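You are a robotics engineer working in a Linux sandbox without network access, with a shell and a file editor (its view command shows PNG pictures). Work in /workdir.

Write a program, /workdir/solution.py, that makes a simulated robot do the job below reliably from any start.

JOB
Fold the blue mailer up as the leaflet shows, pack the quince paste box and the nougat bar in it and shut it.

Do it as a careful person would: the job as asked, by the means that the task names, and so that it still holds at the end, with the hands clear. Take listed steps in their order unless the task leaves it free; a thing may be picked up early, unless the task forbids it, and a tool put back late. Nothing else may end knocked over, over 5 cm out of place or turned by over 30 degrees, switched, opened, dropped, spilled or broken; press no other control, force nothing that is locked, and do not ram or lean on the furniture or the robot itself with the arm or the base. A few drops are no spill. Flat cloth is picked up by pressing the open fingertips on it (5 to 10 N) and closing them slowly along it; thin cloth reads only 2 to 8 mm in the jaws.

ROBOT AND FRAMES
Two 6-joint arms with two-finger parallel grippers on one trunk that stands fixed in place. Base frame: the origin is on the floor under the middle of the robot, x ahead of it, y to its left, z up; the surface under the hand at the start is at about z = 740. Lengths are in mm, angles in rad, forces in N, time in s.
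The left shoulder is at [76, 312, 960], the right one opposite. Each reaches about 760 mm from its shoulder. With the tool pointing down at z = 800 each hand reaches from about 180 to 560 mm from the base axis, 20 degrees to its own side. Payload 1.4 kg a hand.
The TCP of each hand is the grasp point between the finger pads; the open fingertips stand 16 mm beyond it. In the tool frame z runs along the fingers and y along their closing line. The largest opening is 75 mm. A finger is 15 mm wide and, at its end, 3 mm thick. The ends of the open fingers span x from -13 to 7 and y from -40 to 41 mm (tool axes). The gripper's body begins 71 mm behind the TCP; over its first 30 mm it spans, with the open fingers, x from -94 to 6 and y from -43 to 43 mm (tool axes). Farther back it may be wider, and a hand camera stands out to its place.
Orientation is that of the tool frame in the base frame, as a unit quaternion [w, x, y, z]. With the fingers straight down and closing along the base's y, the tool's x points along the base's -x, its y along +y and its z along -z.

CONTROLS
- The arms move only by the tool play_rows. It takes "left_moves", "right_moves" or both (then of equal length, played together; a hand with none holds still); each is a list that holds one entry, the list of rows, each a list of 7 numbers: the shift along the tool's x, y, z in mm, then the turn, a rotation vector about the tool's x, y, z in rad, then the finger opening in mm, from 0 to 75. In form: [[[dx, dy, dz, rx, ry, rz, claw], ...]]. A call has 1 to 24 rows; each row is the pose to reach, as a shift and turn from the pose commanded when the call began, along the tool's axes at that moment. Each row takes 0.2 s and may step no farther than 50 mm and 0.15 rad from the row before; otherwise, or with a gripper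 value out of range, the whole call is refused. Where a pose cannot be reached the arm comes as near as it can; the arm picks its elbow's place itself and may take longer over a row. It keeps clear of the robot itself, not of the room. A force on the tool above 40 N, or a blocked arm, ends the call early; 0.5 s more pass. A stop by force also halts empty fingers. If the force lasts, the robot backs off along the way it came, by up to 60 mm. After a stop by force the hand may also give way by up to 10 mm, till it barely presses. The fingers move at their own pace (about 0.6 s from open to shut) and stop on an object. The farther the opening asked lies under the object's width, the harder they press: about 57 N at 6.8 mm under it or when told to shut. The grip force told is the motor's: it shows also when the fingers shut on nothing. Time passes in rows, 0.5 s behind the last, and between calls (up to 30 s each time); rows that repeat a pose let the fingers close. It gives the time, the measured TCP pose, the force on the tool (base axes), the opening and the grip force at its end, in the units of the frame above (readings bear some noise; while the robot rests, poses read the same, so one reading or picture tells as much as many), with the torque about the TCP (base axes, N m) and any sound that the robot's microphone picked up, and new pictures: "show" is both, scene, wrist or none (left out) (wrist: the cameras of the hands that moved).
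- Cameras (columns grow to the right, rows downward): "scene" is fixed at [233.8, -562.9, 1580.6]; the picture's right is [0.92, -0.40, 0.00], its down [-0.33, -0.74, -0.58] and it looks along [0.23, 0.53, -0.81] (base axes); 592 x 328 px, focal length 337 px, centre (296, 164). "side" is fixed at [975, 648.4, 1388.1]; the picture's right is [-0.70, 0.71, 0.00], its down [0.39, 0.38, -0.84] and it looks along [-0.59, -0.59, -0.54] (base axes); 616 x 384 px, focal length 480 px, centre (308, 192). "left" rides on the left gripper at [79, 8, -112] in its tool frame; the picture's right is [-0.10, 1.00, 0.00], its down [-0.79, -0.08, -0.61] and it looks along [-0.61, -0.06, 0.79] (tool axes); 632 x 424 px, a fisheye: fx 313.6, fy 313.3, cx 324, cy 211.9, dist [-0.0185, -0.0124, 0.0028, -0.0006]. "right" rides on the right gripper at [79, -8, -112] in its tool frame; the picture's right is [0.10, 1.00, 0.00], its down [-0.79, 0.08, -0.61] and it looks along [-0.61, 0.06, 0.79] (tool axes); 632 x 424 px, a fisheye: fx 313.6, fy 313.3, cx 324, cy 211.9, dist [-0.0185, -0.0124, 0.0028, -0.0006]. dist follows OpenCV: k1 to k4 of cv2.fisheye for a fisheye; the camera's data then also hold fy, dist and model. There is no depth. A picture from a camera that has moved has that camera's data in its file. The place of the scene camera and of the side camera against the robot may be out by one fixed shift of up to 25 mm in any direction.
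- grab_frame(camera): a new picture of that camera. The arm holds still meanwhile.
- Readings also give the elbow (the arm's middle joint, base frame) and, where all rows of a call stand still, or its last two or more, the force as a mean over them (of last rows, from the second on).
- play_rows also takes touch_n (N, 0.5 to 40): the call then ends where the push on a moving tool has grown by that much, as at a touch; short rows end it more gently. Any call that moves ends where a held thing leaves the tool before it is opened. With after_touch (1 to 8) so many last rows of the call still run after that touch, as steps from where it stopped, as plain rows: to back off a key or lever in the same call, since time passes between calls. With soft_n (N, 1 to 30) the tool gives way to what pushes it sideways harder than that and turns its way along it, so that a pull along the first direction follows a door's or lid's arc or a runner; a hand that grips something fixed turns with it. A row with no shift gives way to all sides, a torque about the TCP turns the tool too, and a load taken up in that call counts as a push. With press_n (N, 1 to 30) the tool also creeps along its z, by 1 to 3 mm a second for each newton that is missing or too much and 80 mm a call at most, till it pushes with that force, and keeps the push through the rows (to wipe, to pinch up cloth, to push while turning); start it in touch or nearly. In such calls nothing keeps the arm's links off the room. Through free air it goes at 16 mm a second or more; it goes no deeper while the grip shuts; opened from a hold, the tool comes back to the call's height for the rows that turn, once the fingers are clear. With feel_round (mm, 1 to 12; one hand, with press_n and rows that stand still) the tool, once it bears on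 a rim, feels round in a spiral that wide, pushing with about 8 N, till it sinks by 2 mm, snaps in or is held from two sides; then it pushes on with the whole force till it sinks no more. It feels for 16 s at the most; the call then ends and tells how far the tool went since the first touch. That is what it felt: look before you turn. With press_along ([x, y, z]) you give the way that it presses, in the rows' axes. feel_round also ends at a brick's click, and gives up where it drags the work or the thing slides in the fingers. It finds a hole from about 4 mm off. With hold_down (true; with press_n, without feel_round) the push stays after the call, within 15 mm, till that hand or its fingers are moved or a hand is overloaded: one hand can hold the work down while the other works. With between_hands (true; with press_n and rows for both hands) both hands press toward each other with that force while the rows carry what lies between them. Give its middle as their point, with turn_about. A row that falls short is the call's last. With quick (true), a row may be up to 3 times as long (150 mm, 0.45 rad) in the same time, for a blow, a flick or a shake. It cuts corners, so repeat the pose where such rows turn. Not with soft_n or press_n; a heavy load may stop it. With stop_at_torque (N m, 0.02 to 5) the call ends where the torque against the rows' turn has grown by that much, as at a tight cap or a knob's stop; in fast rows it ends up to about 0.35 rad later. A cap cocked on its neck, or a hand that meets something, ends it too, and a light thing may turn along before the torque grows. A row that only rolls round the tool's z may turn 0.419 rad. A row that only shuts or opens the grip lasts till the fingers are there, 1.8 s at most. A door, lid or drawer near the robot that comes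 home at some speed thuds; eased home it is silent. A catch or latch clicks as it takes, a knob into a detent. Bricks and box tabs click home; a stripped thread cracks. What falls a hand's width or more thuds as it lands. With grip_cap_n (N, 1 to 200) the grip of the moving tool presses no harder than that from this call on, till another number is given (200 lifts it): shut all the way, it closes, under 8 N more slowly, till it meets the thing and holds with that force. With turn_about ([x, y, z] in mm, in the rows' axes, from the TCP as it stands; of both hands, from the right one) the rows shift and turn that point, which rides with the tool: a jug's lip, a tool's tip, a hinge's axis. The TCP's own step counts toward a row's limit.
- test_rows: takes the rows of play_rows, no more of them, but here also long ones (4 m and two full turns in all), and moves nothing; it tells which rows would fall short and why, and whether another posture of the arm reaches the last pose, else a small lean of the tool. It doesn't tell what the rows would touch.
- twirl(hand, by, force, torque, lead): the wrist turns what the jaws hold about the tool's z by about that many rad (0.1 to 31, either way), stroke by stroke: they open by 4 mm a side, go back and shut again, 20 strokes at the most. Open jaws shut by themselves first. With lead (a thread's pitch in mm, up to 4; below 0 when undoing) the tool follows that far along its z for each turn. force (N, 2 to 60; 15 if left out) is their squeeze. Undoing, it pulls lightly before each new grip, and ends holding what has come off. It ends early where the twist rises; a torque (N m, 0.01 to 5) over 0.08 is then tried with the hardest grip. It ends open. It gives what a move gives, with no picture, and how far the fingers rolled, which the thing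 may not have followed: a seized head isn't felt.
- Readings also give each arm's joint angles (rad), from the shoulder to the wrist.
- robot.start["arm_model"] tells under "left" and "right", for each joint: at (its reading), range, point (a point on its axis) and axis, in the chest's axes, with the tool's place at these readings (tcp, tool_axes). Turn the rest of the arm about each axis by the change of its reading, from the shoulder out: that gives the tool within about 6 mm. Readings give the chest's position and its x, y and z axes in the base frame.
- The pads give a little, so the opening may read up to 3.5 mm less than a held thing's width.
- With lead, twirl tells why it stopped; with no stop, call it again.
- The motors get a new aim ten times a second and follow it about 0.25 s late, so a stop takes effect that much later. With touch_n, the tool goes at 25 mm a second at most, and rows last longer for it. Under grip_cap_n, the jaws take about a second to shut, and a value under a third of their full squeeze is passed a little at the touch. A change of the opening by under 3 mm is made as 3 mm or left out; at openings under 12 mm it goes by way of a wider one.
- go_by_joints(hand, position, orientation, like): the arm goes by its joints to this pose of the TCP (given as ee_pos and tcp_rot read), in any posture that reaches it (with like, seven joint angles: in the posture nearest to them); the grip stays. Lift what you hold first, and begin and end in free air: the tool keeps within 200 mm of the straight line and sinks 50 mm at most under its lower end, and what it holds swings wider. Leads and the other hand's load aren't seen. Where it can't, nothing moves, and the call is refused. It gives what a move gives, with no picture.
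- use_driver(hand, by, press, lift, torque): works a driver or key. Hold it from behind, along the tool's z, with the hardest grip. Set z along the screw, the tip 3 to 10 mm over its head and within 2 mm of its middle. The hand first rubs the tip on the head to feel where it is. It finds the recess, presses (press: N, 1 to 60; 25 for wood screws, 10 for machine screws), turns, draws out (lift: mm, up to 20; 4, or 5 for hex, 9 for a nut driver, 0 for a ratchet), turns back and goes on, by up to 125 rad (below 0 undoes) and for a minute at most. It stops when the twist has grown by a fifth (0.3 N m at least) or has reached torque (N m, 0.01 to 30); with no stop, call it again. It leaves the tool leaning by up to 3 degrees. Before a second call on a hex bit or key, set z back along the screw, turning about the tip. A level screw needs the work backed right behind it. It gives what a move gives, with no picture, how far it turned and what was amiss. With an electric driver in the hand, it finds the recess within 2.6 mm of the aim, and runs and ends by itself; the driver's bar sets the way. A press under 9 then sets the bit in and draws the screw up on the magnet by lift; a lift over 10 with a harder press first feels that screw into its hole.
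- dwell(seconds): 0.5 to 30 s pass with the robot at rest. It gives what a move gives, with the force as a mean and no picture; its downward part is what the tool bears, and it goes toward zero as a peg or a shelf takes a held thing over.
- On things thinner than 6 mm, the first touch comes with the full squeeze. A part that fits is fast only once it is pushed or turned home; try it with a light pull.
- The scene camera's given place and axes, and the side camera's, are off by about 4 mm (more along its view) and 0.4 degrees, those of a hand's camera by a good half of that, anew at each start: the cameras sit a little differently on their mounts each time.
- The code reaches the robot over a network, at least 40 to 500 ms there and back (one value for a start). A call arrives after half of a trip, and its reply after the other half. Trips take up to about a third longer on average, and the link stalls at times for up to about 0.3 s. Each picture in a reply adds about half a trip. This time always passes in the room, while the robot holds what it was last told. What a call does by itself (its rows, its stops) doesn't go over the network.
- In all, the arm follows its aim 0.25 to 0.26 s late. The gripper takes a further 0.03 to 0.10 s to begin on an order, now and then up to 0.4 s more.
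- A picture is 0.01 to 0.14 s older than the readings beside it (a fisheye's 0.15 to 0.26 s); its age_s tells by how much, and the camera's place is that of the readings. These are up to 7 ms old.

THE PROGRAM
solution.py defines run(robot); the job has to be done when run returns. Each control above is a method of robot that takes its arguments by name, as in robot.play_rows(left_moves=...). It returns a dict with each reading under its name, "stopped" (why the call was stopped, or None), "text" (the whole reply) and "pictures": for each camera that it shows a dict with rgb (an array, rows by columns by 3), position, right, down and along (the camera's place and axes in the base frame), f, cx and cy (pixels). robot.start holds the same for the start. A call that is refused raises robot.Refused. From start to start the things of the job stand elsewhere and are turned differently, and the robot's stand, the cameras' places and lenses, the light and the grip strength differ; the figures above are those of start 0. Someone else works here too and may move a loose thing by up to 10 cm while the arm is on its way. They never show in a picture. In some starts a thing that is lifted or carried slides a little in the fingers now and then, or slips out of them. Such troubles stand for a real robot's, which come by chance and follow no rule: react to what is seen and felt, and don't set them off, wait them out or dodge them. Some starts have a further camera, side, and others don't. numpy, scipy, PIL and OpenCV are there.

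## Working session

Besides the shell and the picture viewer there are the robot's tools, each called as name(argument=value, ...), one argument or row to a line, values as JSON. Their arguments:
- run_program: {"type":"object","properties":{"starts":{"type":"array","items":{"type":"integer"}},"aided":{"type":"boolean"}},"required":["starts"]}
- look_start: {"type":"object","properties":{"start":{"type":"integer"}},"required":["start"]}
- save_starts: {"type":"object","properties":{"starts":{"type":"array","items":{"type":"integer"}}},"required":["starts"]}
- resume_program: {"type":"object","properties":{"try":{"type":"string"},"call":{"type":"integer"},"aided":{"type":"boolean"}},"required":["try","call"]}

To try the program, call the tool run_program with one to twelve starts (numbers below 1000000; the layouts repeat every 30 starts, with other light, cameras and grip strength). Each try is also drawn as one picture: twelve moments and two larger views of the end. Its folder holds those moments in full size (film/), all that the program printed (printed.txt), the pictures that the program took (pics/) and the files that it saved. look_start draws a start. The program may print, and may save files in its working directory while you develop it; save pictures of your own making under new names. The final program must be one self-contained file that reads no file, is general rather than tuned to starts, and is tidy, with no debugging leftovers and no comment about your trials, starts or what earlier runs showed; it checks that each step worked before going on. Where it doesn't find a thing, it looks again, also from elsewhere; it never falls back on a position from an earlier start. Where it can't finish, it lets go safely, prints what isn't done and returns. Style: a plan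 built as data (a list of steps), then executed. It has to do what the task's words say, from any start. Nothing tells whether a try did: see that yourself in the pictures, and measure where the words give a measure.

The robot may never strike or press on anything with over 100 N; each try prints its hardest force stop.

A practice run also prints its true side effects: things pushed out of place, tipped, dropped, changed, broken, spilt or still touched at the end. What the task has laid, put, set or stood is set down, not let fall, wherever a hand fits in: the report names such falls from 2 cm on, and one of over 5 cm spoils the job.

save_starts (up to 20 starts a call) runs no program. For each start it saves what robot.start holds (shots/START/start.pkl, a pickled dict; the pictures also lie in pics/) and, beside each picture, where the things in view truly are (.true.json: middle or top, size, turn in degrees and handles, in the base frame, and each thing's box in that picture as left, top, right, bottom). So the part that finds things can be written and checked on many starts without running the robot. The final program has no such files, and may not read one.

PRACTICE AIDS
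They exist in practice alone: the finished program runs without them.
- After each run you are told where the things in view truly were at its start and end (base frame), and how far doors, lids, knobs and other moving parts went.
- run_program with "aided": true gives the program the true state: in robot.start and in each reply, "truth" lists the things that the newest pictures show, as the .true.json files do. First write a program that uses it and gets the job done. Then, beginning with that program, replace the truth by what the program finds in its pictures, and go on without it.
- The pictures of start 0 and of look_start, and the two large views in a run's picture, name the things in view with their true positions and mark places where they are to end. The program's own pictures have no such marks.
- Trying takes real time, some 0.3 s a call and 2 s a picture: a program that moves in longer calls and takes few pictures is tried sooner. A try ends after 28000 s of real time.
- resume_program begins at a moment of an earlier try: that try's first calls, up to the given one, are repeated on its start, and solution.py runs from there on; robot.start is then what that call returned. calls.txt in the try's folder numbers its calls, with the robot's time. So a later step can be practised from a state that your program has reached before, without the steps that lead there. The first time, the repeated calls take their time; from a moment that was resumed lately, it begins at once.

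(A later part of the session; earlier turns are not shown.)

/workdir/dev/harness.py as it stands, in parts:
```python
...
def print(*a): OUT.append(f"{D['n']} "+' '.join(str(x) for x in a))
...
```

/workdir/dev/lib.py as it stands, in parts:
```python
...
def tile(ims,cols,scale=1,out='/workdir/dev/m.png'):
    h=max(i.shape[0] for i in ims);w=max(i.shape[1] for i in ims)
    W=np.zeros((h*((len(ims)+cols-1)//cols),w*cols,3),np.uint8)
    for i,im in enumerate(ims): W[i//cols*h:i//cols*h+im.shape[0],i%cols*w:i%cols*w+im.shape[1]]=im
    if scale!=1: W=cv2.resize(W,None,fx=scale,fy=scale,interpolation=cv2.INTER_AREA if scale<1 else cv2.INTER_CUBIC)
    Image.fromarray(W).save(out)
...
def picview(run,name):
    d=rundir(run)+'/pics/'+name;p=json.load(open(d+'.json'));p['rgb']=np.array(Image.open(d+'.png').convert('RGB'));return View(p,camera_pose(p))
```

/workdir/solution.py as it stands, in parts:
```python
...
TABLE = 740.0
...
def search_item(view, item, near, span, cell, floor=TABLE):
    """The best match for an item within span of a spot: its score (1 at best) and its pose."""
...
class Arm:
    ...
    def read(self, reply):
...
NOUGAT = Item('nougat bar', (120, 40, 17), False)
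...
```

run_program(
  starts=[167,171,173,152,162,175,151,155,161,174],
  aided=false,
)

```text
start 167: the program ran to its end; ended at 1831 s after 801 calls; force stops 0; side effects: none; picture: runs/070_start167/film.png
truly, at the start (base frame, mm): blue mailer middle [484.0, 207.0, 741.0], turned -178.0 degrees; quince paste box middle [440.0, 415.0, 749.0], turned 44.0 degrees; blue mailer inside top [485.0, 203.0, 743.0], turned -178.0 degrees; nougat bar middle [232.0, 36.0, 748.0], turned -92.0 degrees; blue mailer right front ear middle [360.0, 292.0, 741.0], turned to -0.0 degrees (shut 90.0, open 0.0); blue mailer right lid wing middle [381.0, 23.0, 741.0], turned to 0.0 degrees (shut 90.0, open 0.0); blue mailer right back ear middle [367.0, 113.0, 741.0], turned to 0.0 degrees (shut 90.0, open 0.0); blue mailer right inner wall middle [285.0, 199.0, 741.0], turned to 0.0 degrees (shut 90.0, open 0.0); blue mailer right wall top middle [320.0, 201.0, 741.0], turned to 0.0 degrees (shut 90.0, open 0.0); blue mailer right outer wall middle [355.0, 202.0, 741.0], turned to -0.0 degrees (shut 90.0, open 0.0); blue mailer front wall middle [481.0, 297.0, 741.0], turned to 0.0 degrees (shut 90.0, open 0.0); blue mailer lid middle [492.0, 28.0, 741.0], turned to -0.0 degrees (shut 90.0, open 0.0); blue mailer back wall middle [488.0, 117.0, 741.0], turned to -0.0 degrees (shut 90.0, open 0.0); blue mailer tuck flap middle [495.0, -57.0, 741.0], turned to -0.0 degrees (shut 90.0, open 0.0); blue mailer left front ear middle [602.0, 301.0, 741.0], turned to -0.0 degrees (shut 90.0, open 0.0); blue mailer left lid wing middle [602.0, 32.0, 741.0], turned to 0.0 degrees (shut 90.0, open 0.0)
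truly, at the end (base frame, mm): blue mailer middle [457.0, 17.0, 741.0], turned -47.0 degrees; quince paste box middle [456.0, 29.0, 752.0], turned -49.0 degrees; blue mailer inside top [460.0, 19.0, 743.0], turned -47.0 degrees; nougat bar middle [466.0, 8.0, 770.0], turned 130.0 degrees; blue mailer left wall top middle [392.0, 87.0, 805.0], turned to 82.3 degrees (shut 90.0, open 0.0); blue mailer left back ear middle [416.0, 108.0, 771.0], turned to 89.5 degrees (shut 90.0, open 0.0); blue mailer left outer wall middle [390.0, 89.0, 773.0], turned to 89.6 degrees (shut 90.0, open 0.0); blue mailer left lid wing middle [400.0, 80.0, 779.0], turned to 94.4 degrees (shut 90.0, open 0.0); blue mailer left inner wall middle [395.0, 84.0, 774.0], turned to 97.0 degrees (shut 90.0, open 0.0); blue mailer left front ear middle [368.0, 64.0, 772.0], turned to 89.5 degrees (shut 90.0, open 0.0); blue mailer right wall top middle [521.0, -54.0, 805.0], turned to 80.7 degrees (shut 90.0, open 0.0); blue mailer front wall middle [413.0, -24.0, 773.0], turned to 89.3 degrees (shut 90.0, open 0.0); blue mailer lid middle [457.0, 17.0, 802.0], turned to 91.5 degrees (shut 90.0, open 0.0); blue mailer tuck flap middle [415.0, -21.0, 772.0], turned to 88.1 degrees (shut 90.0, open 0.0); blue mailer back wall middle [500.0, 56.0, 773.0], turned to 90.8 degrees (shut 90.0, open 0.0); blue mailer right lid wing middle [516.0, -46.0, 779.0], turned to 91.3 degrees (shut 90.0, open 0.0)
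truly, parts that move: blue mailer right front ear turns from 90 (shut) to 0 (open) degrees: -0 at the start, -27.8 to 156.8 on the way, 89.5 at the end; blue mailer right lid wing turns from 90 (shut) to 0 (open) degrees: 0 at the start, -27.4 to 153.3 on the way, 91.3 at the end; blue mailer right back ear turns from 90 (shut) to 0 (open) degrees: 0 at the start, -23.3 to 154.9 on the way, 89.5 at the end; blue mailer right inner wall turns from 90 (shut) to 0 (open) degrees: 0 at the start, 0 to 108.3 on the way, 98.5 at the end; blue mailer right wall top turns from 90 (shut) to 0 (open) degrees: 0 at the start, 0 to 98.3 on the way, 80.7 at the end; blue mailer right outer wall turns from 90 (shut) to 0 (open) degrees: -0 at the start, -0 to 90.4 on the way, 89.6 at the end; blue mailer front wall turns from 90 (shut) to 0 (open) degrees: 0 at the start, 0 to 148.1 on the way, 89.3 at the end; blue mailer lid turns from 90 (shut) to 0 (open) degrees: -0 at the start, -0.9 to 91.5 on the way, 91.5 at the end

start 171: the program ran to its end; ended at 1792 s after 855 calls; force stops 0; side effects: none; picture: runs/070_start171/film.png
truly, at the start (base frame, mm): blue mailer middle [379.0, 64.0, 741.0], turned -89.0 degrees; quince paste box middle [605.0, 323.0, 749.0], turned 151.0 degrees; blue mailer inside top [383.0, 64.0, 743.0], turned -89.0 degrees; nougat bar middle [626.0, -172.0, 748.0], turned 110.0 degrees; blue mailer left inner wall middle [374.0, 263.0, 741.0], turned to 0.0 degrees (shut 90.0, open 0.0); blue mailer right inner wall middle [384.0, -135.0, 741.0], turned to 0.0 degrees (shut 90.0, open 0.0); blue mailer left wall top middle [375.0, 229.0, 741.0], turned to 0.0 degrees (shut 90.0, open 0.0); blue mailer right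 wall top middle [383.0, -101.0, 741.0], turned to 0.0 degrees (shut 90.0, open 0.0); blue mailer left outer wall middle [376.0, 194.0, 741.0], turned to -0.0 degrees (shut 90.0, open 0.0); blue mailer left front ear middle [287.0, 183.0, 741.0], turned to -0.0 degrees (shut 90.0, open 0.0); blue mailer right front ear middle [293.0, -59.0, 741.0], turned to -0.0 degrees (shut 90.0, open 0.0); blue mailer right outer wall middle [382.0, -66.0, 741.0], turned to -0.0 degrees (shut 90.0, open 0.0)
truly, at the end (base frame, mm): blue mailer middle [462.0, 17.0, 741.0], turned -50.0 degrees; quince paste box middle [460.0, 27.0, 752.0], turned 128.0 degrees; blue mailer inside top [465.0, 20.0, 743.0], turned -50.0 degrees; nougat bar middle [471.0, 9.0, 770.0], turned -51.0 degrees; blue mailer left wall top middle [400.0, 90.0, 805.0], turned to 82.1 degrees (shut 90.0, open 0.0); blue mailer left back ear middle [425.0, 110.0, 771.0], turned to 89.5 degrees (shut 90.0, open 0.0); blue mailer left outer wall middle [398.0, 92.0, 773.0], turned to 89.6 degrees (shut 90.0, open 0.0); blue mailer left lid wing middle [406.0, 84.0, 779.0], turned to 91.0 degrees (shut 90.0, open 0.0); blue mailer left inner wall middle [403.0, 87.0, 774.0], turned to 97.2 degrees (shut 90.0, open 0.0); blue mailer left front ear middle [375.0, 68.0, 772.0], turned to 89.5 degrees (shut 90.0, open 0.0); blue mailer right front ear middle [497.0, -77.0, 772.0], turned to 89.5 degrees (shut 90.0, open 0.0); blue mailer right wall top middle [523.0, -56.0, 805.0], turned to 80.8 degrees (shut 90.0, open 0.0); blue mailer front wall middle [416.0, -21.0, 773.0], turned to 89.2 degrees (shut 90.0, open 0.0); blue mailer lid middle [462.0, 17.0, 802.0], turned to 91.1 degrees (shut 90.0, open 0.0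); blue mailer tuck flap middle [418.0, -19.0, 772.0], turned to 88.5 degrees (shut 90.0, open 0.0); blue mailer right lid wing middle [518.0, -50.0, 779.0], turned to 89.1 degrees (shut 90.0, open 0.0)
truly, parts that move: blue mailer left inner wall turns from 90 (shut) to 0 (open) degrees: 0 at the start, 0 to 106.7 on the way, 97.2 at the end; blue mailer right inner wall turns from 90 (shut) to 0 (open) degrees: 0 at the start, 0 to 103.6 on the way, 98.5 at the end; blue mailer left wall top turns from 90 (shut) to 0 (open) degrees: 0 at the start, 0 to 99.2 on the way, 82.1 at the end; blue mailer right wall top turns from 90 (shut) to 0 (open) degrees: 0 at the start, 0 to 98.5 on the way, 80.8 at the end; blue mailer left outer wall turns from 90 (shut) to 0 (open) degrees: -0 at the start, -0 to 90.4 on the way, 89.6 at the end; blue mailer left front ear turns from 90 (shut) to 0 (open) degrees: -0 at the start, -27.8 to 154 on the way, 89.5 at the end; blue mailer right front ear turns from 90 (shut) to 0 (open) degrees: -0 at the start, -27.8 to 157.9 on the way, 89.5 at the end; blue mailer right outer wall turns from 90 (shut) to 0 (open) degrees: -0 at the start, -0 to 90.4 on the way, 89.6 at the end
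set the nougat bar aside: the fingers missed the nougat bar
fold the flap and bend the lid forward: the mailer is not seen as it should be

start 173: the program ran to its end; ended at 1682 s after 780 calls; force stops 0; side effects: none; picture: runs/070_start173/film.png
truly, at the start (base frame, mm): blue mailer middle [435.0, 40.0, 741.0], turned -165.0 degrees; quince paste box middle [593.0, 258.0, 749.0], turned -168.0 degrees; blue mailer inside top [436.0, 36.0, 743.0], turned -165.0 degrees; nougat bar middle [388.0, -265.0, 748.0], turned -94.0 degrees; blue mailer right lid wing middle [376.0, -163.0, 741.0], turned to 0.0 degrees (shut 90.0, open 0.0); blue mailer right back ear middle [342.0, -78.0, 741.0], turned to 0.0 degrees (shut 90.0, open 0.0); blue mailer lid middle [483.0, -133.0, 741.0], turned to -0.0 degrees (shut 90.0, open 0.0); blue mailer tuck flap middle [505.0, -215.0, 741.0], turned to -0.0 degrees (shut 90.0, open 0.0); blue mailer back wall middle [459.0, -47.0, 741.0], turned to -0.0 degrees (shut 90.0, open 0.0); blue mailer right outer wall middle [310.0, 5.0, 741.0], turned to -0.0 degrees (shut 90.0, open 0.0); blue mailer right wall top middle [276.0, -4.0, 741.0], turned to -0.0 degrees (shut 90.0, open 0.0); blue mailer right inner wall middle [243.0, -13.0, 741.0], turned to -0.0 degrees (shut 90.0, open 0.0); blue mailer left lid wing middle [589.0, -104.0, 741.0], turned to 0.0 degrees (shut 90.0, open 0.0); blue mailer left back ear middle [576.0, -14.0, 741.0], turned to 0.0 degrees (shut 90.0, open 0.0); blue mailer right front ear middle [295.0, 94.0, 741.0], turned to -0.0 degrees (shut 90.0, open 0.0); blue mailer front wall middle [411.0, 127.0, 741.0], turned to 0.0 degrees (shut 90.0, open 0.0)
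truly, at the end (base frame, mm): blue mailer middle [468.0, 24.0, 741.0], turned -48.0 degrees; quince paste box middle [467.0, 32.0, 752.0], turned 130.0 degrees; blue mailer inside top [471.0, 26.0, 743.0], turned -48.0 degrees; nougat bar middle [484.0, 16.0, 770.0], turned 129.0 degrees; blue mailer left wall top middle [403.0, 94.0, 805.0], turned to 81.8 degrees (shut 90.0, open 0.0); blue mailer left back ear middle [427.0, 116.0, 771.0], turned to 89.5 degrees (shut 90.0, open 0.0); blue mailer left outer wall middle [401.0, 96.0, 773.0], turned to 89.6 degrees (shut 90.0, open 0.0); blue mailer left inner wall middle [406.0, 91.0, 774.0], turned to 97.5 degrees (shut 90.0, open 0.0); blue mailer left lid wing middle [411.0, 86.0, 779.0], turned to 96.6 degrees (shut 90.0, open 0.0); blue mailer left front ear middle [379.0, 72.0, 772.0], turned to 89.5 degrees (shut 90.0, open 0.0); blue mailer right front ear middle [507.0, -69.0, 772.0], turned to 89.5 degrees (shut 90.0, open 0.0); blue mailer right wall top middle [532.0, -47.0, 805.0], turned to 80.6 degrees (shut 90.0, open 0.0); blue mailer front wall middle [424.0, -16.0, 773.0], turned to 89.3 degrees (shut 90.0, open 0.0); blue mailer lid middle [468.0, 24.0, 802.0], turned to 91.3 degrees (shut 90.0, open 0.0); blue mailer tuck flap middle [426.0, -14.0, 772.0], turned to 88.3 degrees (shut 90.0, open 0.0); blue mailer back wall middle [511.0, 63.0, 773.0], turned to 91.0 degrees (shut 90.0, open 0.0)
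truly, parts that move: blue mailer right lid wing turns from 90 (shut) to 0 (open) degrees: 0 at the start, -25.8 to 158.8 on the way, 94.7 at the end; blue mailer right back ear turns from 90 (shut) to 0 (open) degrees: 0 at the start, -23.8 to 153.9 on the way, 89.5 at the end; blue mailer lid turns from 90 (shut) to 0 (open) degrees: -0 at the start, -1 to 91.3 on the way, 91.3 at the end; blue mailer tuck flap turns from 90 (shut) to 0 (open) degrees: -0 at the start, -0 to 111 on the way, 88.3 at the end; blue mailer back wall turns from 90 (shut) to 0 (open) degrees: -0 at the start, -0 to 146.2 on the way, 91 at the end; blue mailer right outer wall turns from 90 (shut) to 0 (open) degrees: -0 at the start, -0 to 90.4 on the way, 89.6 at the end; blue mailer right wall top turns from 90 (shut) to 0 (open) degrees: -0 at the start, -0 to 98.4 on the way, 80.6 at the end; blue mailer right inner wall turns from 90 (shut) to 0 (open) degrees: -0 at the start, -0 to 107.9 on the way, 98.6 at the end

start 152: the program ran to its end; ended at 1678 s after 899 calls; force stops 0; side effects: none; picture: runs/070_start152/film.png
truly, at the start (base frame, mm): blue mailer middle [427.0, -142.0, 741.0], turned 31.0 degrees; quince paste box middle [370.0, 394.0, 749.0], turned 3.0 degrees; blue mailer inside top [425.0, -139.0, 743.0], turned 31.0 degrees; nougat bar middle [637.0, -241.0, 748.0], turned -102.0 degrees; blue mailer tuck flap middle [289.0, 84.0, 741.0], turned to -0.0 degrees (shut 90.0, open 0.0); blue mailer lid middle [333.0, 11.0, 741.0], turned to -0.0 degrees (shut 90.0, open 0.0); blue mailer right lid wing middle [427.0, 69.0, 741.0], turned to 0.0 degrees (shut 90.0, open 0.0); blue mailer left wall top middle [286.0, -228.0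, 741.0], turned to -0.0 degrees (shut 90.0, open 0.0); blue mailer left outer wall middle [316.0, -210.0, 741.0], turned to -0.0 degrees (shut 90.0, open 0.0); blue mailer left inner wall middle [257.0, -246.0, 741.0], turned to 0.0 degrees (shut 90.0, open 0.0); blue mailer left back ear middle [277.0, -129.0, 741.0], turned to 0.0 degrees (shut 90.0, open 0.0); blue mailer left lid wing middle [239.0, -46.0, 741.0], turned to 0.0 degrees (shut 90.0, open 0.0); blue mailer back wall middle [380.0, -65.0, 741.0], turned to -0.0 degrees (shut 90.0, open 0.0); blue mailer left front ear middle [370.0, -281.0, 741.0], turned to -0.0 degrees (shut 90.0, open 0.0); blue mailer right back ear middle [484.0, -3.0, 741.0], turned to 0.0 degrees (shut 90.0, open 0.0); blue mailer front wall middle [474.0, -219.0, 741.0], turned to 0.0 degrees (shut 90.0, open 0.0)
truly, at the end (base frame, mm): blue mailer middle [456.0, 13.0, 741.0], turned -52.0 degrees; quince paste box middle [458.0, 26.0, 752.0], turned -53.0 degrees; nougat bar middle [472.0, 10.0, 770.0], turned 127.0 degrees; blue mailer left wall top middle [398.0, 88.0, 805.0], turned to 81.9 degrees (shut 90.0, open 0.0); blue mailer left back ear middle [423.0, 108.0, 771.0], turned to 89.5 degrees (shut 90.0, open 0.0); blue mailer left outer wall middle [396.0, 91.0, 773.0], turned to 89.6 degrees (shut 90.0, open 0.0); blue mailer left lid wing middle [404.0, 81.0, 779.0], turned to 94.7 degrees (shut 90.0, open 0.0); blue mailer left inner wall middle [400.0, 85.0, 774.0], turned to 97.4 degrees (shut 90.0, open 0.0); blue mailer left front ear middle [372.0, 68.0, 772.0], turned to 89.5 degrees (shut 90.0, open 0.0); blue mailer right front ear middle [489.0, -82.0, 772.0], turned to 89.5 degrees (shut 90.0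, open 0.0); blue mailer right wall top middle [515.0, -62.0, 805.0], turned to 80.8 degrees (shut 90.0, open 0.0); blue mailer front wall middle [409.0, -23.0, 773.0], turned to 89.3 degrees (shut 90.0, open 0.0); blue mailer lid middle [457.0, 14.0, 802.0], turned to 91.2 degrees (shut 90.0, open 0.0); blue mailer right lid wing middle [510.0, -54.0, 779.0], turned to 93.6 degrees (shut 90.0, open 0.0); blue mailer right outer wall middle [517.0, -64.0, 773.0], turned to 89.6 degrees (shut 90.0, open 0.0); blue mailer right inner wall middle [513.0, -59.0, 775.0], turned to 98.5 degrees (shut 90.0, open 0.0)
truly, parts that move: blue mailer tuck flap turns from 90 (shut) to 0 (open) degrees: -0 at the start, -0 to 115.7 on the way, 88.4 at the end; blue mailer lid turns from 90 (shut) to 0 (open) degrees: -0 at the start, -0.3 to 91.2 on the way, 91.2 at the end; blue mailer right lid wing turns from 90 (shut) to 0 (open) degrees: 0 at the start, -26.7 to 156.9 on the way, 93.6 at the end; blue mailer left wall top turns from 90 (shut) to 0 (open) degrees: -0 at the start, -0 to 99 on the way, 81.9 at the end; blue mailer left outer wall turns from 90 (shut) to 0 (open) degrees: -0 at the start, -0 to 90.5 on the way, 89.6 at the end; blue mailer left inner wall turns from 90 (shut) to 0 (open) degrees: 0 at the start, 0 to 109.6 on the way, 97.4 at the end; blue mailer left back ear turns from 90 (shut) to 0 (open) degrees: 0 at the start, -17.6 to 157.9 on the way, 89.5 at the end; blue mailer left lid wing turns from 90 (shut) to 0 (open) degrees: 0 at the start, 0 to 158.8 on the way, 94.7 at the end
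set the quince paste box aside: the quince paste box slipped out of the fingers
pack the nougat bar: the nougat bar slipped out of the fingers

start 162: the program ran to its end; ended at 1525 s after 823 calls; force stops 0; side effects: none; picture: runs/070_start162/film.png
truly, at the start (base frame, mm): blue mailer middle [533.0, -36.0, 741.0], turned 67.0 degrees; quince paste box middle [668.0, 288.0, 749.0], turned 173.0 degrees; blue mailer inside top [529.0, -35.0, 743.0], turned 67.0 degrees; nougat bar middle [401.0, -265.0, 748.0], turned -29.0 degrees; blue mailer left inner wall middle [454.0, -219.0, 741.0], turned to 0.0 degrees (shut 90.0, open 0.0); blue mailer left wall top middle [468.0, -188.0, 741.0], turned to 0.0 degrees (shut 90.0, open 0.0); blue mailer right lid wing middle [411.0, 136.0, 741.0], turned to 0.0 degrees (shut 90.0, open 0.0)
truly, at the end (base frame, mm): blue mailer middle [449.0, 6.0, 741.0], turned -52.0 degrees; quince paste box middle [451.0, 17.0, 752.0], turned 128.0 degrees; blue mailer inside top [452.0, 8.0, 743.0], turned -52.0 degrees; nougat bar middle [460.0, 4.0, 770.0], turned 127.0 degrees; blue mailer left wall top middle [390.0, 81.0, 805.0], turned to 83.0 degrees (shut 90.0, open 0.0); blue mailer left back ear middle [415.0, 100.0, 771.0], turned to 89.5 degrees (shut 90.0, open 0.0); blue mailer left outer wall middle [388.0, 83.0, 773.0], turned to 89.6 degrees (shut 90.0, open 0.0); blue mailer left lid wing middle [396.0, 74.0, 779.0], turned to 91.8 degrees (shut 90.0, open 0.0); blue mailer left inner wall middle [392.0, 78.0, 774.0], turned to 96.3 degrees (shut 90.0, open 0.0); blue mailer left front ear middle [364.0, 60.0, 772.0], turned to 89.5 degrees (shut 90.0, open 0.0); blue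 mailer right front ear middle [482.0, -89.0, 772.0], turned to 89.5 degrees (shut 90.0, open 0.0); blue mailer right wall top middle [508.0, -69.0, 805.0], turned to 80.5 degrees (shut 90.0, open 0.0); blue mailer front wall middle [402.0, -31.0, 773.0], turned to 89.3 degrees (shut 90.0, open 0.0); blue mailer tuck flap middle [405.0, -29.0, 772.0], turned to 88.4 degrees (shut 90.0, open 0.0); blue mailer lid middle [449.0, 6.0, 802.0], turned to 91.2 degrees (shut 90.0, open 0.0); blue mailer right lid wing middle [503.0, -62.0, 779.0], turned to 89.1 degrees (shut 90.0, open 0.0)
truly, parts that move: blue mailer left inner wall turns from 90 (shut) to 0 (open) degrees: 0 at the start, 0 to 100.5 on the way, 96.3 at the end; blue mailer left wall top turns from 90 (shut) to 0 (open) degrees: 0 at the start, 0 to 98.8 on the way, 83 at the end; blue mailer right lid wing turns from 90 (shut) to 0 (open) degrees: 0 at the start, -31.3 to 139.8 on the way, 89.1 at the end; blue mailer left back ear turns from 90 (shut) to 0 (open) degrees: 0 at the start, -20.3 to 156.1 on the way, 89.5 at the end; blue mailer left outer wall turns from 90 (shut) to 0 (open) degrees: -0 at the start, -0 to 90.5 on the way, 89.6 at the end; blue mailer left lid wing turns from 90 (shut) to 0 (open) degrees: 0 at the start, 0 to 154.2 on the way, 91.8 at the end; blue mailer tuck flap turns from 90 (shut) to 0 (open) degrees: -0 at the start, -0 to 117.1 on the way, 88.4 at the end; blue mailer right back ear turns from 90 (shut) to 0 (open) degrees: 0 at the start, -20.3 to 154.4 on the way, 89.5 at the end

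start 175: the program ran to its end; ended at 1686 s after 819 calls; force stops 0; side effects: none; picture: runs/070_start175/film.png
truly, at the start (base frame, mm): blue mailer middle [297.0, 87.0, 741.0], turned -68.0 degrees; quince paste box middle [282.0, 394.0, 749.0], turned 164.0 degrees; blue mailer inside top [301.0, 88.0, 743.0], turned -68.0 degrees; nougat bar middle [528.0, -174.0, 748.0], turned -73.0 degrees; blue mailer left back ear middle [334.0, 233.0, 741.0], turned to 0.0 degrees (shut 90.0, open 0.0); blue mailer left inner wall middle [222.0, 271.0, 741.0], turned to 0.0 degrees (shut 90.0, open 0.0); blue mailer left wall top middle [235.0, 240.0, 741.0], turned to 0.0 degrees (shut 90.0, open 0.0); blue mailer left lid wing middle [422.0, 257.0, 741.0], turned to 0.0 degrees (shut 90.0, open 0.0); blue mailer left outer wall middle [248.0, 207.0, 741.0], turned to -0.0 degrees (shut 90.0, open 0.0); blue mailer back wall middle [381.0, 121.0, 741.0], turned to -0.0 degrees (shut 90.0, open 0.0); blue mailer left front ear middle [169.0, 165.0, 741.0], turned to -0.0 degrees (shut 90.0, open 0.0); blue mailer lid middle [463.0, 155.0, 741.0], turned to -0.0 degrees (shut 90.0, open 0.0); blue mailer tuck flap middle [542.0, 187.0, 741.0], turned to -0.0 degrees (shut 90.0, open 0.0); blue mailer front wall middle [214.0, 53.0, 741.0], turned to 0.0 degrees (shut 90.0, open 0.0); blue mailer right inner wall middle [372.0, -98.0, 741.0], turned to 0.0 degrees (shut 90.0, open 0.0); blue mailer right wall top middle [359.0, -66.0, 741.0], turned to 0.0 degrees (shut 90.0, open 0.0)
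truly, at the end (base frame, mm): blue mailer middle [453.0, 25.0, 741.0], turned -47.0 degrees; quince paste box middle [452.0, 39.0, 752.0], turned 130.0 degrees; nougat bar middle [471.0, 22.0, 770.0], turned 130.0 degrees; blue mailer left wall top middle [389.0, 95.0, 805.0], turned to 81.7 degrees (shut 90.0, open 0.0); blue mailer left back ear middle [413.0, 117.0, 771.0], turned to 89.5 degrees (shut 90.0, open 0.0); blue mailer left outer wall middle [387.0, 98.0, 773.0], turned to 89.6 degrees (shut 90.0, open 0.0); blue mailer left lid wing middle [396.0, 89.0, 779.0], turned to 90.9 degrees (shut 90.0, open 0.0); blue mailer left inner wall middle [392.0, 92.0, 774.0], turned to 97.6 degrees (shut 90.0, open 0.0); blue mailer left front ear middle [365.0, 73.0, 772.0], turned to 89.5 degrees (shut 90.0, open 0.0); blue mailer right front ear middle [493.0, -68.0, 772.0], turned to 89.5 degrees (shut 90.0, open 0.0); blue mailer right wall top middle [518.0, -45.0, 805.0], turned to 80.8 degrees (shut 90.0, open 0.0); blue mailer front wall middle [410.0, -15.0, 773.0], turned to 89.3 degrees (shut 90.0, open 0.0); blue mailer tuck flap middle [412.0, -13.0, 772.0], turned to 88.1 degrees (shut 90.0, open 0.0); blue mailer lid middle [454.0, 25.0, 802.0], turned to 91.5 degrees (shut 90.0, open 0.0); blue mailer back wall middle [497.0, 65.0, 773.0], turned to 90.8 degrees (shut 90.0, open 0.0); blue mailer right inner wall middle [515.0, -42.0, 775.0], turned to 98.4 degrees (shut 90.0, open 0.0)
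truly, parts that move: blue mailer left back ear turns from 90 (shut) to 0 (open) degrees: 0 at the start, -21.8 to 161 on the way, 89.5 at the end; blue mailer left inner wall turns from 90 (shut) to 0 (open) degrees: 0 at the start, 0 to 108.5 on the way, 97.6 at the end; blue mailer left wall top turns from 90 (shut) to 0 (open) degrees: 0 at the start, 0 to 99.2 on the way, 81.7 at the end; blue mailer left lid wing turns from 90 (shut) to 0 (open) degrees: 0 at the start, 0 to 152.5 on the way, 90.9 at the end; blue mailer left outer wall turns from 90 (shut) to 0 (open) degrees: -0 at the start, -0 to 90.5 on the way, 89.6 at the end; blue mailer back wall turns from 90 (shut) to 0 (open) degrees: -0 at the start, -0 to 145.4 on the way, 90.8 at the end; blue mailer left front ear turns from 90 (shut) to 0 (open) degrees: -0 at the start, -27.8 to 158.8 on the way, 89.5 at the end; blue mailer lid turns from 90 (shut) to 0 (open) degrees: -0 at the start, -1.4 to 91.5 on the way, 91.5 at the end

start 151: the program ran to its end; ended at 1945 s after 914 calls; force stops 0; side effects: none; picture: runs/070_start151/film.png
truly, at the start (base frame, mm): blue mailer middle [333.0, -92.0, 741.0], turned 155.0 degrees; quince paste box middle [546.0, 231.0, 749.0], turned 92.0 degrees; blue mailer inside top [331.0, -96.0, 743.0], turned 155.0 degrees; nougat bar middle [397.0, -467.0, 748.0], turned -118.0 degrees; blue mailer tuck flap middle [223.0, -333.0, 741.0], turned to -0.0 degrees (shut 90.0, open 0.0); blue mailer left lid wing middle [359.0, -302.0, 741.0], turned to 0.0 degrees (shut 90.0, open 0.0); blue mailer lid middle [259.0, -255.0, 741.0], turned to -0.0 degrees (shut 90.0, open 0.0); blue mailer right front ear middle [260.0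, 39.0, 741.0], turned to -0.0 degrees (shut 90.0, open 0.0); blue mailer right lid wing middle [158.0, -210.0, 741.0], turned to 0.0 degrees (shut 90.0, open 0.0); blue mailer left back ear middle [406.0, -224.0, 741.0], turned to 0.0 degrees (shut 90.0, open 0.0)
truly, at the end (base frame, mm): blue mailer middle [447.0, 10.0, 741.0], turned -52.0 degrees; quince paste box middle [446.0, 17.0, 752.0], turned -54.0 degrees; blue mailer inside top [450.0, 12.0, 743.0], turned -52.0 degrees; nougat bar middle [454.0, 2.0, 770.0], turned 126.0 degrees; blue mailer left wall top middle [388.0, 85.0, 805.0], turned to 81.6 degrees (shut 90.0, open 0.0); blue mailer left back ear middle [414.0, 104.0, 771.0], turned to 89.5 degrees (shut 90.0, open 0.0); blue mailer left outer wall middle [386.0, 87.0, 773.0], turned to 89.6 degrees (shut 90.0, open 0.0); blue mailer left lid wing middle [394.0, 78.0, 779.0], turned to 92.1 degrees (shut 90.0, open 0.0); blue mailer left inner wall middle [391.0, 82.0, 775.0], turned to 97.7 degrees (shut 90.0, open 0.0); blue mailer left front ear middle [362.0, 64.0, 772.0], turned to 89.5 degrees (shut 90.0, open 0.0); blue mailer right front ear middle [480.0, -86.0, 772.0], turned to 89.5 degrees (shut 90.0, open 0.0); blue mailer right wall top middle [506.0, -65.0, 805.0], turned to 81.0 degrees (shut 90.0, open 0.0); blue mailer front wall middle [400.0, -27.0, 773.0], turned to 89.3 degrees (shut 90.0, open 0.0); blue mailer tuck flap middle [403.0, -25.0, 772.0], turned to 88.2 degrees (shut 90.0, open 0.0); blue mailer lid middle [447.0, 10.0, 802.0], turned to 91.4 degrees (shut 90.0, open 0.0); blue mailer right lid wing middle [500.0, -57.0, 779.0], turned to 94.9 degrees (shut 90.0, open 0.0)
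truly, parts that move: blue mailer tuck flap turns from 90 (shut) to 0 (open) degrees: -0 at the start, -0 to 114.2 on the way, 88.2 at the end; blue mailer left lid wing turns from 90 (shut) to 0 (open) degrees: 0 at the start, 0 to 154.5 on the way, 92.1 at the end; blue mailer lid turns from 90 (shut) to 0 (open) degrees: -0 at the start, -4.2 to 91.4 on the way, 91.4 at the end; blue mailer right front ear turns from 90 (shut) to 0 (open) degrees: -0 at the start, -28.5 to 157.8 on the way, 89.5 at the end; blue mailer right lid wing turns from 90 (shut) to 0 (open) degrees: 0 at the start, -25.6 to 158.8 on the way, 94.9 at the end; blue mailer left back ear turns from 90 (shut) to 0 (open) degrees: 0 at the start, -19.9 to 156.1 on the way, 89.5 at the end; blue mailer back wall turns from 90 (shut) to 0 (open) degrees: -0 at the start, -0.1 to 144.7 on the way, 90.9 at the end; blue mailer left outer wall turns from 90 (shut) to 0 (open) degrees: -0 at the start, -0 to 90.5 on the way, 89.6 at the end
pack the quince paste box: the quince paste box slipped out of the fingers
pack the nougat bar: the nougat bar slipped out of the fingers

start 155: the program ran to its end; ended at 1629 s after 875 calls; force stops 0; side effects: none; picture: runs/070_start155/film.png
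truly, at the start (base frame, mm): blue mailer middle [432.0, -64.0, 741.0], turned -61.0 degrees; quince paste box middle [590.0, 311.0, 749.0], turned 98.0 degrees; blue mailer inside top [436.0, -62.0, 743.0], turned -61.0 degrees; nougat bar middle [522.0, -364.0, 748.0], turned -65.0 degrees; blue mailer right front ear middle [412.0, -213.0, 741.0], turned to -0.0 degrees (shut 90.0, open 0.0); blue mailer left inner wall middle [337.0, 111.0, 741.0], turned to 0.0 degrees (shut 90.0, open 0.0)
truly, at the end (base frame, mm): blue mailer middle [455.0, 2.0, 741.0], turned -52.0 degrees; quince paste box middle [453.0, 9.0, 752.0], turned -55.0 degrees; nougat bar middle [462.0, -9.0, 770.0], turned 125.0 degrees; blue mailer left wall top middle [397.0, 77.0, 805.0], turned to 81.5 degrees (shut 90.0, open 0.0); blue mailer left back ear middle [422.0, 97.0, 771.0], turned to 89.5 degrees (shut 90.0, open 0.0); blue mailer left outer wall middle [395.0, 80.0, 773.0], turned to 89.6 degrees (shut 90.0, open 0.0); blue mailer left lid wing middle [402.0, 71.0, 779.0], turned to 89.5 degrees (shut 90.0, open 0.0); blue mailer left inner wall middle [399.0, 74.0, 775.0], turned to 97.7 degrees (shut 90.0, open 0.0); blue mailer left front ear middle [370.0, 57.0, 772.0], turned to 89.5 degrees (shut 90.0, open 0.0); blue mailer right wall top middle [513.0, -74.0, 805.0], turned to 80.9 degrees (shut 90.0, open 0.0); blue mailer front wall middle [408.0, -34.0, 773.0], turned to 89.3 degrees (shut 90.0, open 0.0); blue mailer tuck flap middle [410.0, -33.0, 772.0], turned to 88.4 degrees (shut 90.0, open 0.0); blue mailer lid middle [455.0, 2.0, 802.0], turned to 91.2 degrees (shut 90.0, open 0.0); blue mailer right outer wall middle [515.0, -76.0, 773.0], turned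 to 89.6 degrees (shut 90.0, open 0.0); blue mailer right inner wall middle [510.0, -71.0, 775.0], turned to 98.4 degrees (shut 90.0, open 0.0); blue mailer back wall middle [501.0, 37.0, 773.0], turned to 91.1 degrees (shut 90.0, open 0.0)
truly, parts that move: blue mailer right front ear turns from 90 (shut) to 0 (open) degrees: -0 at the start, -27.8 to 158.7 on the way, 89.5 at the end; blue mailer left inner wall turns from 90 (shut) to 0 (open) degrees: 0 at the start, 0 to 105.5 on the way, 97.7 at the end; blue mailer front wall turns from 90 (shut) to 0 (open) degrees: 0 at the start, 0 to 148.3 on the way, 89.3 at the end; blue mailer right outer wall turns from 90 (shut) to 0 (open) degrees: -0 at the start, -0 to 90.4 on the way, 89.6 at the end; blue mailer right wall top turns from 90 (shut) to 0 (open) degrees: 0 at the start, 0 to 99.7 on the way, 80.9 at the end; blue mailer right inner wall turns from 90 (shut) to 0 (open) degrees: 0 at the start, 0 to 106.5 on the way, 98.4 at the end; blue mailer left wall top turns from 90 (shut) to 0 (open) degrees: 0 at the start, 0 to 99.2 on the way, 81.5 at the end; blue mailer left back ear turns from 90 (shut) to 0 (open) degrees: 0 at the start, -21 to 159 on the way, 89.5 at the end
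pack the nougat bar: the nougat bar slipped out of the fingers

start 161: the program ran to its end; ended at 1653 s after 839 calls; force stops 0; side effects: none; picture: runs/070_start161/film.png
truly, at the start (base frame, mm): blue mailer middle [439.0, -15.0, 741.0], turned -10.0 degrees; quince paste box middle [276.0, 295.0, 749.0], turned -149.0 degrees; blue mailer inside top [440.0, -11.0, 743.0], turned -10.0 degrees; nougat bar middle [572.0, -251.0, 748.0], turned -101.0 degrees; blue mailer left lid wing middle [362.0, 182.0, 741.0], turned to 0.0 degrees (shut 90.0, open 0.0); blue mailer left back ear middle [336.0, 94.0, 741.0], turned to 0.0 degrees (shut 90.0, open 0.0); blue mailer lid middle [471.0, 162.0, 741.0], turned to -0.0 degrees (shut 90.0, open 0.0); blue mailer tuck flap middle [486.0, 246.0, 741.0], turned to -0.0 degrees (shut 90.0, open 0.0); blue mailer back wall middle [455.0, 75.0, 741.0], turned to -0.0 degrees (shut 90.0, open 0.0); blue mailer left outer wall middle [311.0, 8.0, 741.0], turned to -0.0 degrees (shut 90.0, open 0.0); blue mailer left wall top middle [277.0, 14.0, 741.0], turned to 0.0 degrees (shut 90.0, open 0.0); blue mailer left inner wall middle [243.0, 20.0, 741.0], turned to 0.0 degrees (shut 90.0, open 0.0); blue mailer right lid wing middle [579.0, 143.0, 741.0], turned to 0.0 degrees (shut 90.0, open 0.0); blue mailer right back ear middle [574.0, 52.0, 741.0], turned to 0.0 degrees (shut 90.0, open 0.0); blue mailer left front ear middle [304.0, -81.0, 741.0], turned to -0.0 degrees (shut 90.0, open 0.0); blue mailer front wall middle [424.0, -104.0, 741.0], turned to 0.0 degrees (shut 90.0, open 0.0)
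truly, at the end (base frame, mm): blue mailer middle [456.0, -7.0, 741.0], turned -52.0 degrees; quince paste box middle [458.0, 6.0, 752.0], turned 126.0 degrees; blue mailer inside top [460.0, -5.0, 743.0], turned -52.0 degrees; blue mailer left wall top middle [398.0, 68.0, 805.0], turned to 81.9 degrees (shut 90.0, open 0.0); blue mailer left back ear middle [424.0, 88.0, 771.0], turned to 89.5 degrees (shut 90.0, open 0.0); blue mailer left outer wall middle [396.0, 71.0, 773.0], turned to 89.6 degrees (shut 90.0, open 0.0); blue mailer left lid wing middle [404.0, 62.0, 779.0], turned to 90.5 degrees (shut 90.0, open 0.0); blue mailer left inner wall middle [401.0, 65.0, 774.0], turned to 97.4 degrees (shut 90.0, open 0.0); blue mailer left front ear middle [372.0, 48.0, 772.0], turned to 89.5 degrees (shut 90.0, open 0.0); blue mailer right wall top middle [514.0, -83.0, 805.0], turned to 81.3 degrees (shut 90.0, open 0.0); blue mailer front wall middle [409.0, -44.0, 773.0], turned to 89.3 degrees (shut 90.0, open 0.0); blue mailer tuck flap middle [412.0, -42.0, 772.0], turned to 88.4 degrees (shut 90.0, open 0.0); blue mailer lid middle [457.0, -7.0, 802.0], turned to 91.2 degrees (shut 90.0, open 0.0); blue mailer right lid wing middle [510.0, -76.0, 779.0], turned to 90.9 degrees (shut 90.0, open 0.0); blue mailer right outer wall middle [516.0, -85.0, 773.0], turned to 89.6 degrees (shut 90.0, open 0.0); blue mailer right inner wall middle [512.0, -80.0, 775.0], turned to 97.9 degrees (shut 90.0, open 0.0)
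truly, parts that move: blue mailer left lid wing turns from 90 (shut) to 0 (open) degrees: 0 at the start, 0 to 152.1 on the way, 90.5 at the end; blue mailer left back ear turns from 90 (shut) to 0 (open) degrees: 0 at the start, -19.4 to 163.1 on the way, 89.5 at the end; blue mailer lid turns from 90 (shut) to 0 (open) degrees: -0 at the start, -6.3 to 91.2 on the way, 91.2 at the end; blue mailer tuck flap turns from 90 (shut) to 0 (open) degrees: -0 at the start, -0 to 124.8 on the way, 88.4 at the end; blue mailer back wall turns from 90 (shut) to 0 (open) degrees: -0 at the start, -0.1 to 144.5 on the way, 91.1 at the end; blue mailer left outer wall turns from 90 (shut) to 0 (open) degrees: -0 at the start, -0 to 90.5 on the way, 89.6 at the end; blue mailer left wall top turns from 90 (shut) to 0 (open) degrees: 0 at the start, 0 to 98.4 on the way, 81.9 at the end; blue mailer left inner wall turns from 90 (shut) to 0 (open) degrees: 0 at the start, 0 to 107.5 on the way, 97.4 at the end

start 174: the program ran to its end; ended at 1630 s after 787 calls; force stops 0; side effects: none; picture: runs/070_start174/film.png
truly, at the start (base frame, mm): blue mailer middle [427.0, 47.0, 741.0], turned -111.0 degrees; quince paste box middle [568.0, 336.0, 749.0], turned -138.0 degrees; blue mailer inside top [430.0, 45.0, 743.0], turned -111.0 degrees; nougat bar middle [484.0, -268.0, 748.0], turned 175.0 degrees; blue mailer right wall top middle [367.0, -107.0, 741.0], turned to 0.0 degrees (shut 90.0, open 0.0); blue mailer right front ear middle [300.0, -34.0, 741.0], turned to -0.0 degrees (shut 90.0, open 0.0); blue mailer right outer wall middle [379.0, -75.0, 741.0], turned to -0.0 degrees (shut 90.0, open 0.0); blue mailer right inner wall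 middle [354.0, -139.0, 741.0], turned to 0.0 degrees (shut 90.0, open 0.0); blue mailer right back ear middle [466.0, -99.0, 741.0], turned to 0.0 degrees (shut 90.0, open 0.0); blue mailer front wall middle [343.0, 79.0, 741.0], turned to 0.0 degrees (shut 90.0, open 0.0); blue mailer back wall middle [511.0, 14.0, 741.0], turned to -0.0 degrees (shut 90.0, open 0.0); blue mailer right lid wing middle [554.0, -122.0, 741.0], turned to 0.0 degrees (shut 90.0, open 0.0); blue mailer lid middle [594.0, -19.0, 741.0], turned to -0.0 degrees (shut 90.0, open 0.0); blue mailer left front ear middle [388.0, 192.0, 741.0], turned to -0.0 degrees (shut 90.0, open 0.0); blue mailer left outer wall middle [474.0, 168.0, 741.0], turned to -0.0 degrees (shut 90.0, open 0.0); blue mailer left back ear middle [554.0, 127.0, 741.0], turned to 0.0 degrees (shut 90.0, open 0.0)
truly, at the end (base frame, mm): blue mailer middle [460.0, 9.0, 741.0], turned -51.0 degrees; quince paste box middle [463.0, 20.0, 752.0], turned 128.0 degrees; blue mailer inside top [463.0, 12.0, 743.0], turned -51.0 degrees; nougat bar middle [475.0, 5.0, 770.0], turned -52.0 degrees; blue mailer left wall top middle [400.0, 84.0, 805.0], turned to 81.9 degrees (shut 90.0, open 0.0); blue mailer left back ear middle [425.0, 104.0, 771.0], turned to 89.5 degrees (shut 90.0, open 0.0); blue mailer left outer wall middle [398.0, 86.0, 773.0], turned to 89.6 degrees (shut 90.0, open 0.0); blue mailer left inner wall middle [403.0, 81.0, 774.0], turned to 97.4 degrees (shut 90.0, open 0.0); blue mailer left lid wing middle [408.0, 75.0, 779.0], turned to 98.7 degrees (shut 90.0, open 0.0); blue mailer left front ear middle [375.0, 63.0, 772.0], turned to 89.5 degrees (shut 90.0, open 0.0); blue mailer right front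 ear middle [494.0, -85.0, 772.0], turned to 89.5 degrees (shut 90.0, open 0.0); blue mailer right wall top middle [520.0, -65.0, 805.0], turned to 80.8 degrees (shut 90.0, open 0.0); blue mailer front wall middle [414.0, -28.0, 773.0], turned to 89.3 degrees (shut 90.0, open 0.0); blue mailer tuck flap middle [416.0, -26.0, 772.0], turned to 88.3 degrees (shut 90.0, open 0.0); blue mailer lid middle [460.0, 10.0, 802.0], turned to 91.2 degrees (shut 90.0, open 0.0); blue mailer right lid wing middle [515.0, -58.0, 779.0], turned to 89.1 degrees (shut 90.0, open 0.0)
truly, parts that move: blue mailer right wall top turns from 90 (shut) to 0 (open) degrees: 0 at the start, 0 to 99.7 on the way, 80.8 at the end; blue mailer right front ear turns from 90 (shut) to 0 (open) degrees: -0 at the start, -27.8 to 155.5 on the way, 89.5 at the end; blue mailer right outer wall turns from 90 (shut) to 0 (open) degrees: -0 at the start, -0 to 90.4 on the way, 89.6 at the end; blue mailer right inner wall turns from 90 (shut) to 0 (open) degrees: 0 at the start, 0 to 106.4 on the way, 98.4 at the end; blue mailer right back ear turns from 90 (shut) to 0 (open) degrees: 0 at the start, -24 to 155.1 on the way, 89.5 at the end; blue mailer front wall turns from 90 (shut) to 0 (open) degrees: 0 at the start, 0 to 148.3 on the way, 89.3 at the end; blue mailer back wall turns from 90 (shut) to 0 (open) degrees: -0 at the start, -0 to 146.3 on the way, 91.1 at the end; blue mailer right lid wing turns from 90 (shut) to 0 (open) degrees: 0 at the start, -26.1 to 146.4 on the way, 89.1 at the end
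```

```bash
cd /workdir/dev; cmp ../solution.py ../runs/070_start161/solution.py && echo same; cat > t1.py <<'E'
from lib import *
ims=[]
for s in (167,171,173,152,162,175,151,155,161,174):
    im=np.array(Image.open(f'/workdir/runs/070_start{s}/film.png').convert('RGB'))[400:600,960:1280].copy();cv2.putText(im,str(s),(270,30),0,.6,(255,0,0),2);ims.append(im)
d='/workdir/runs/070_start161/pics/'
best=None
for f in sorted(glob.glob(d+'*_right.json'),key=lambda f:int(f.split('/')[-1].split('_')[0]))[-22:]:
    v=picview('70.161',f.split('/')[-1][:-5]);s=search_item(v,NOUGAT,(470,15),40,4,TABLE+22)[0]
    if best is None or s>best[0]: best=(s,v,f)
print(best[0],best[2]);ims.append(cv2.resize(best[1].rgb.astype(np.uint8)[::-1,::-1],(320,200)))
tile(ims,4)
E
python3 t1.py; python3 - <<'E'
import ast,re
s=open('/workdir/solution.py').read();t=ast.parse(s)
names=[n.name for n in ast.walk(t) if isinstance(n,(ast.FunctionDef,ast.ClassDef))]+[x.id for n in t.body if isinstance(n,ast.Assign) for x in ast.walk(n.targets[0]) if isinstance(x,ast.Name)]
print('unused',[n for n in names if len(re.findall(r'\b'+n+r'\b',s))<2]);print(re.findall(r'open\(|pickle|truth|\.save|imwrite',s),max(map(len,s.splitlines())))
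E
```

```text
same
0.7521026 /workdir/runs/070_start161/pics/836_right.json
unused ['run']
[] 131
```

View /workdir/dev/m.png

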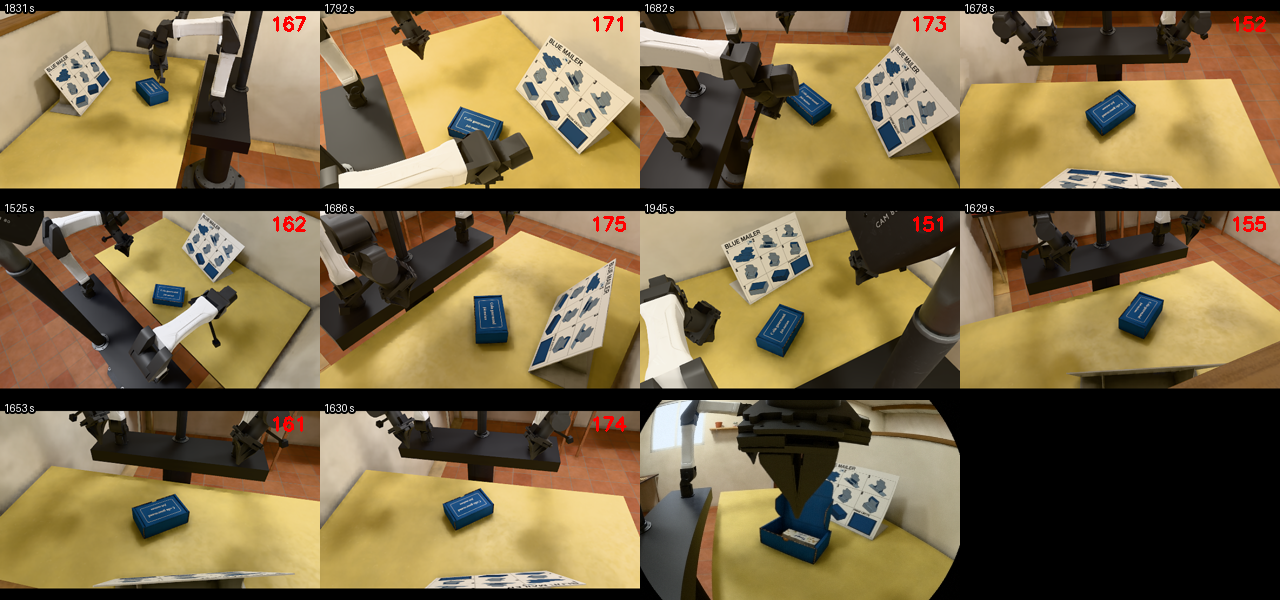

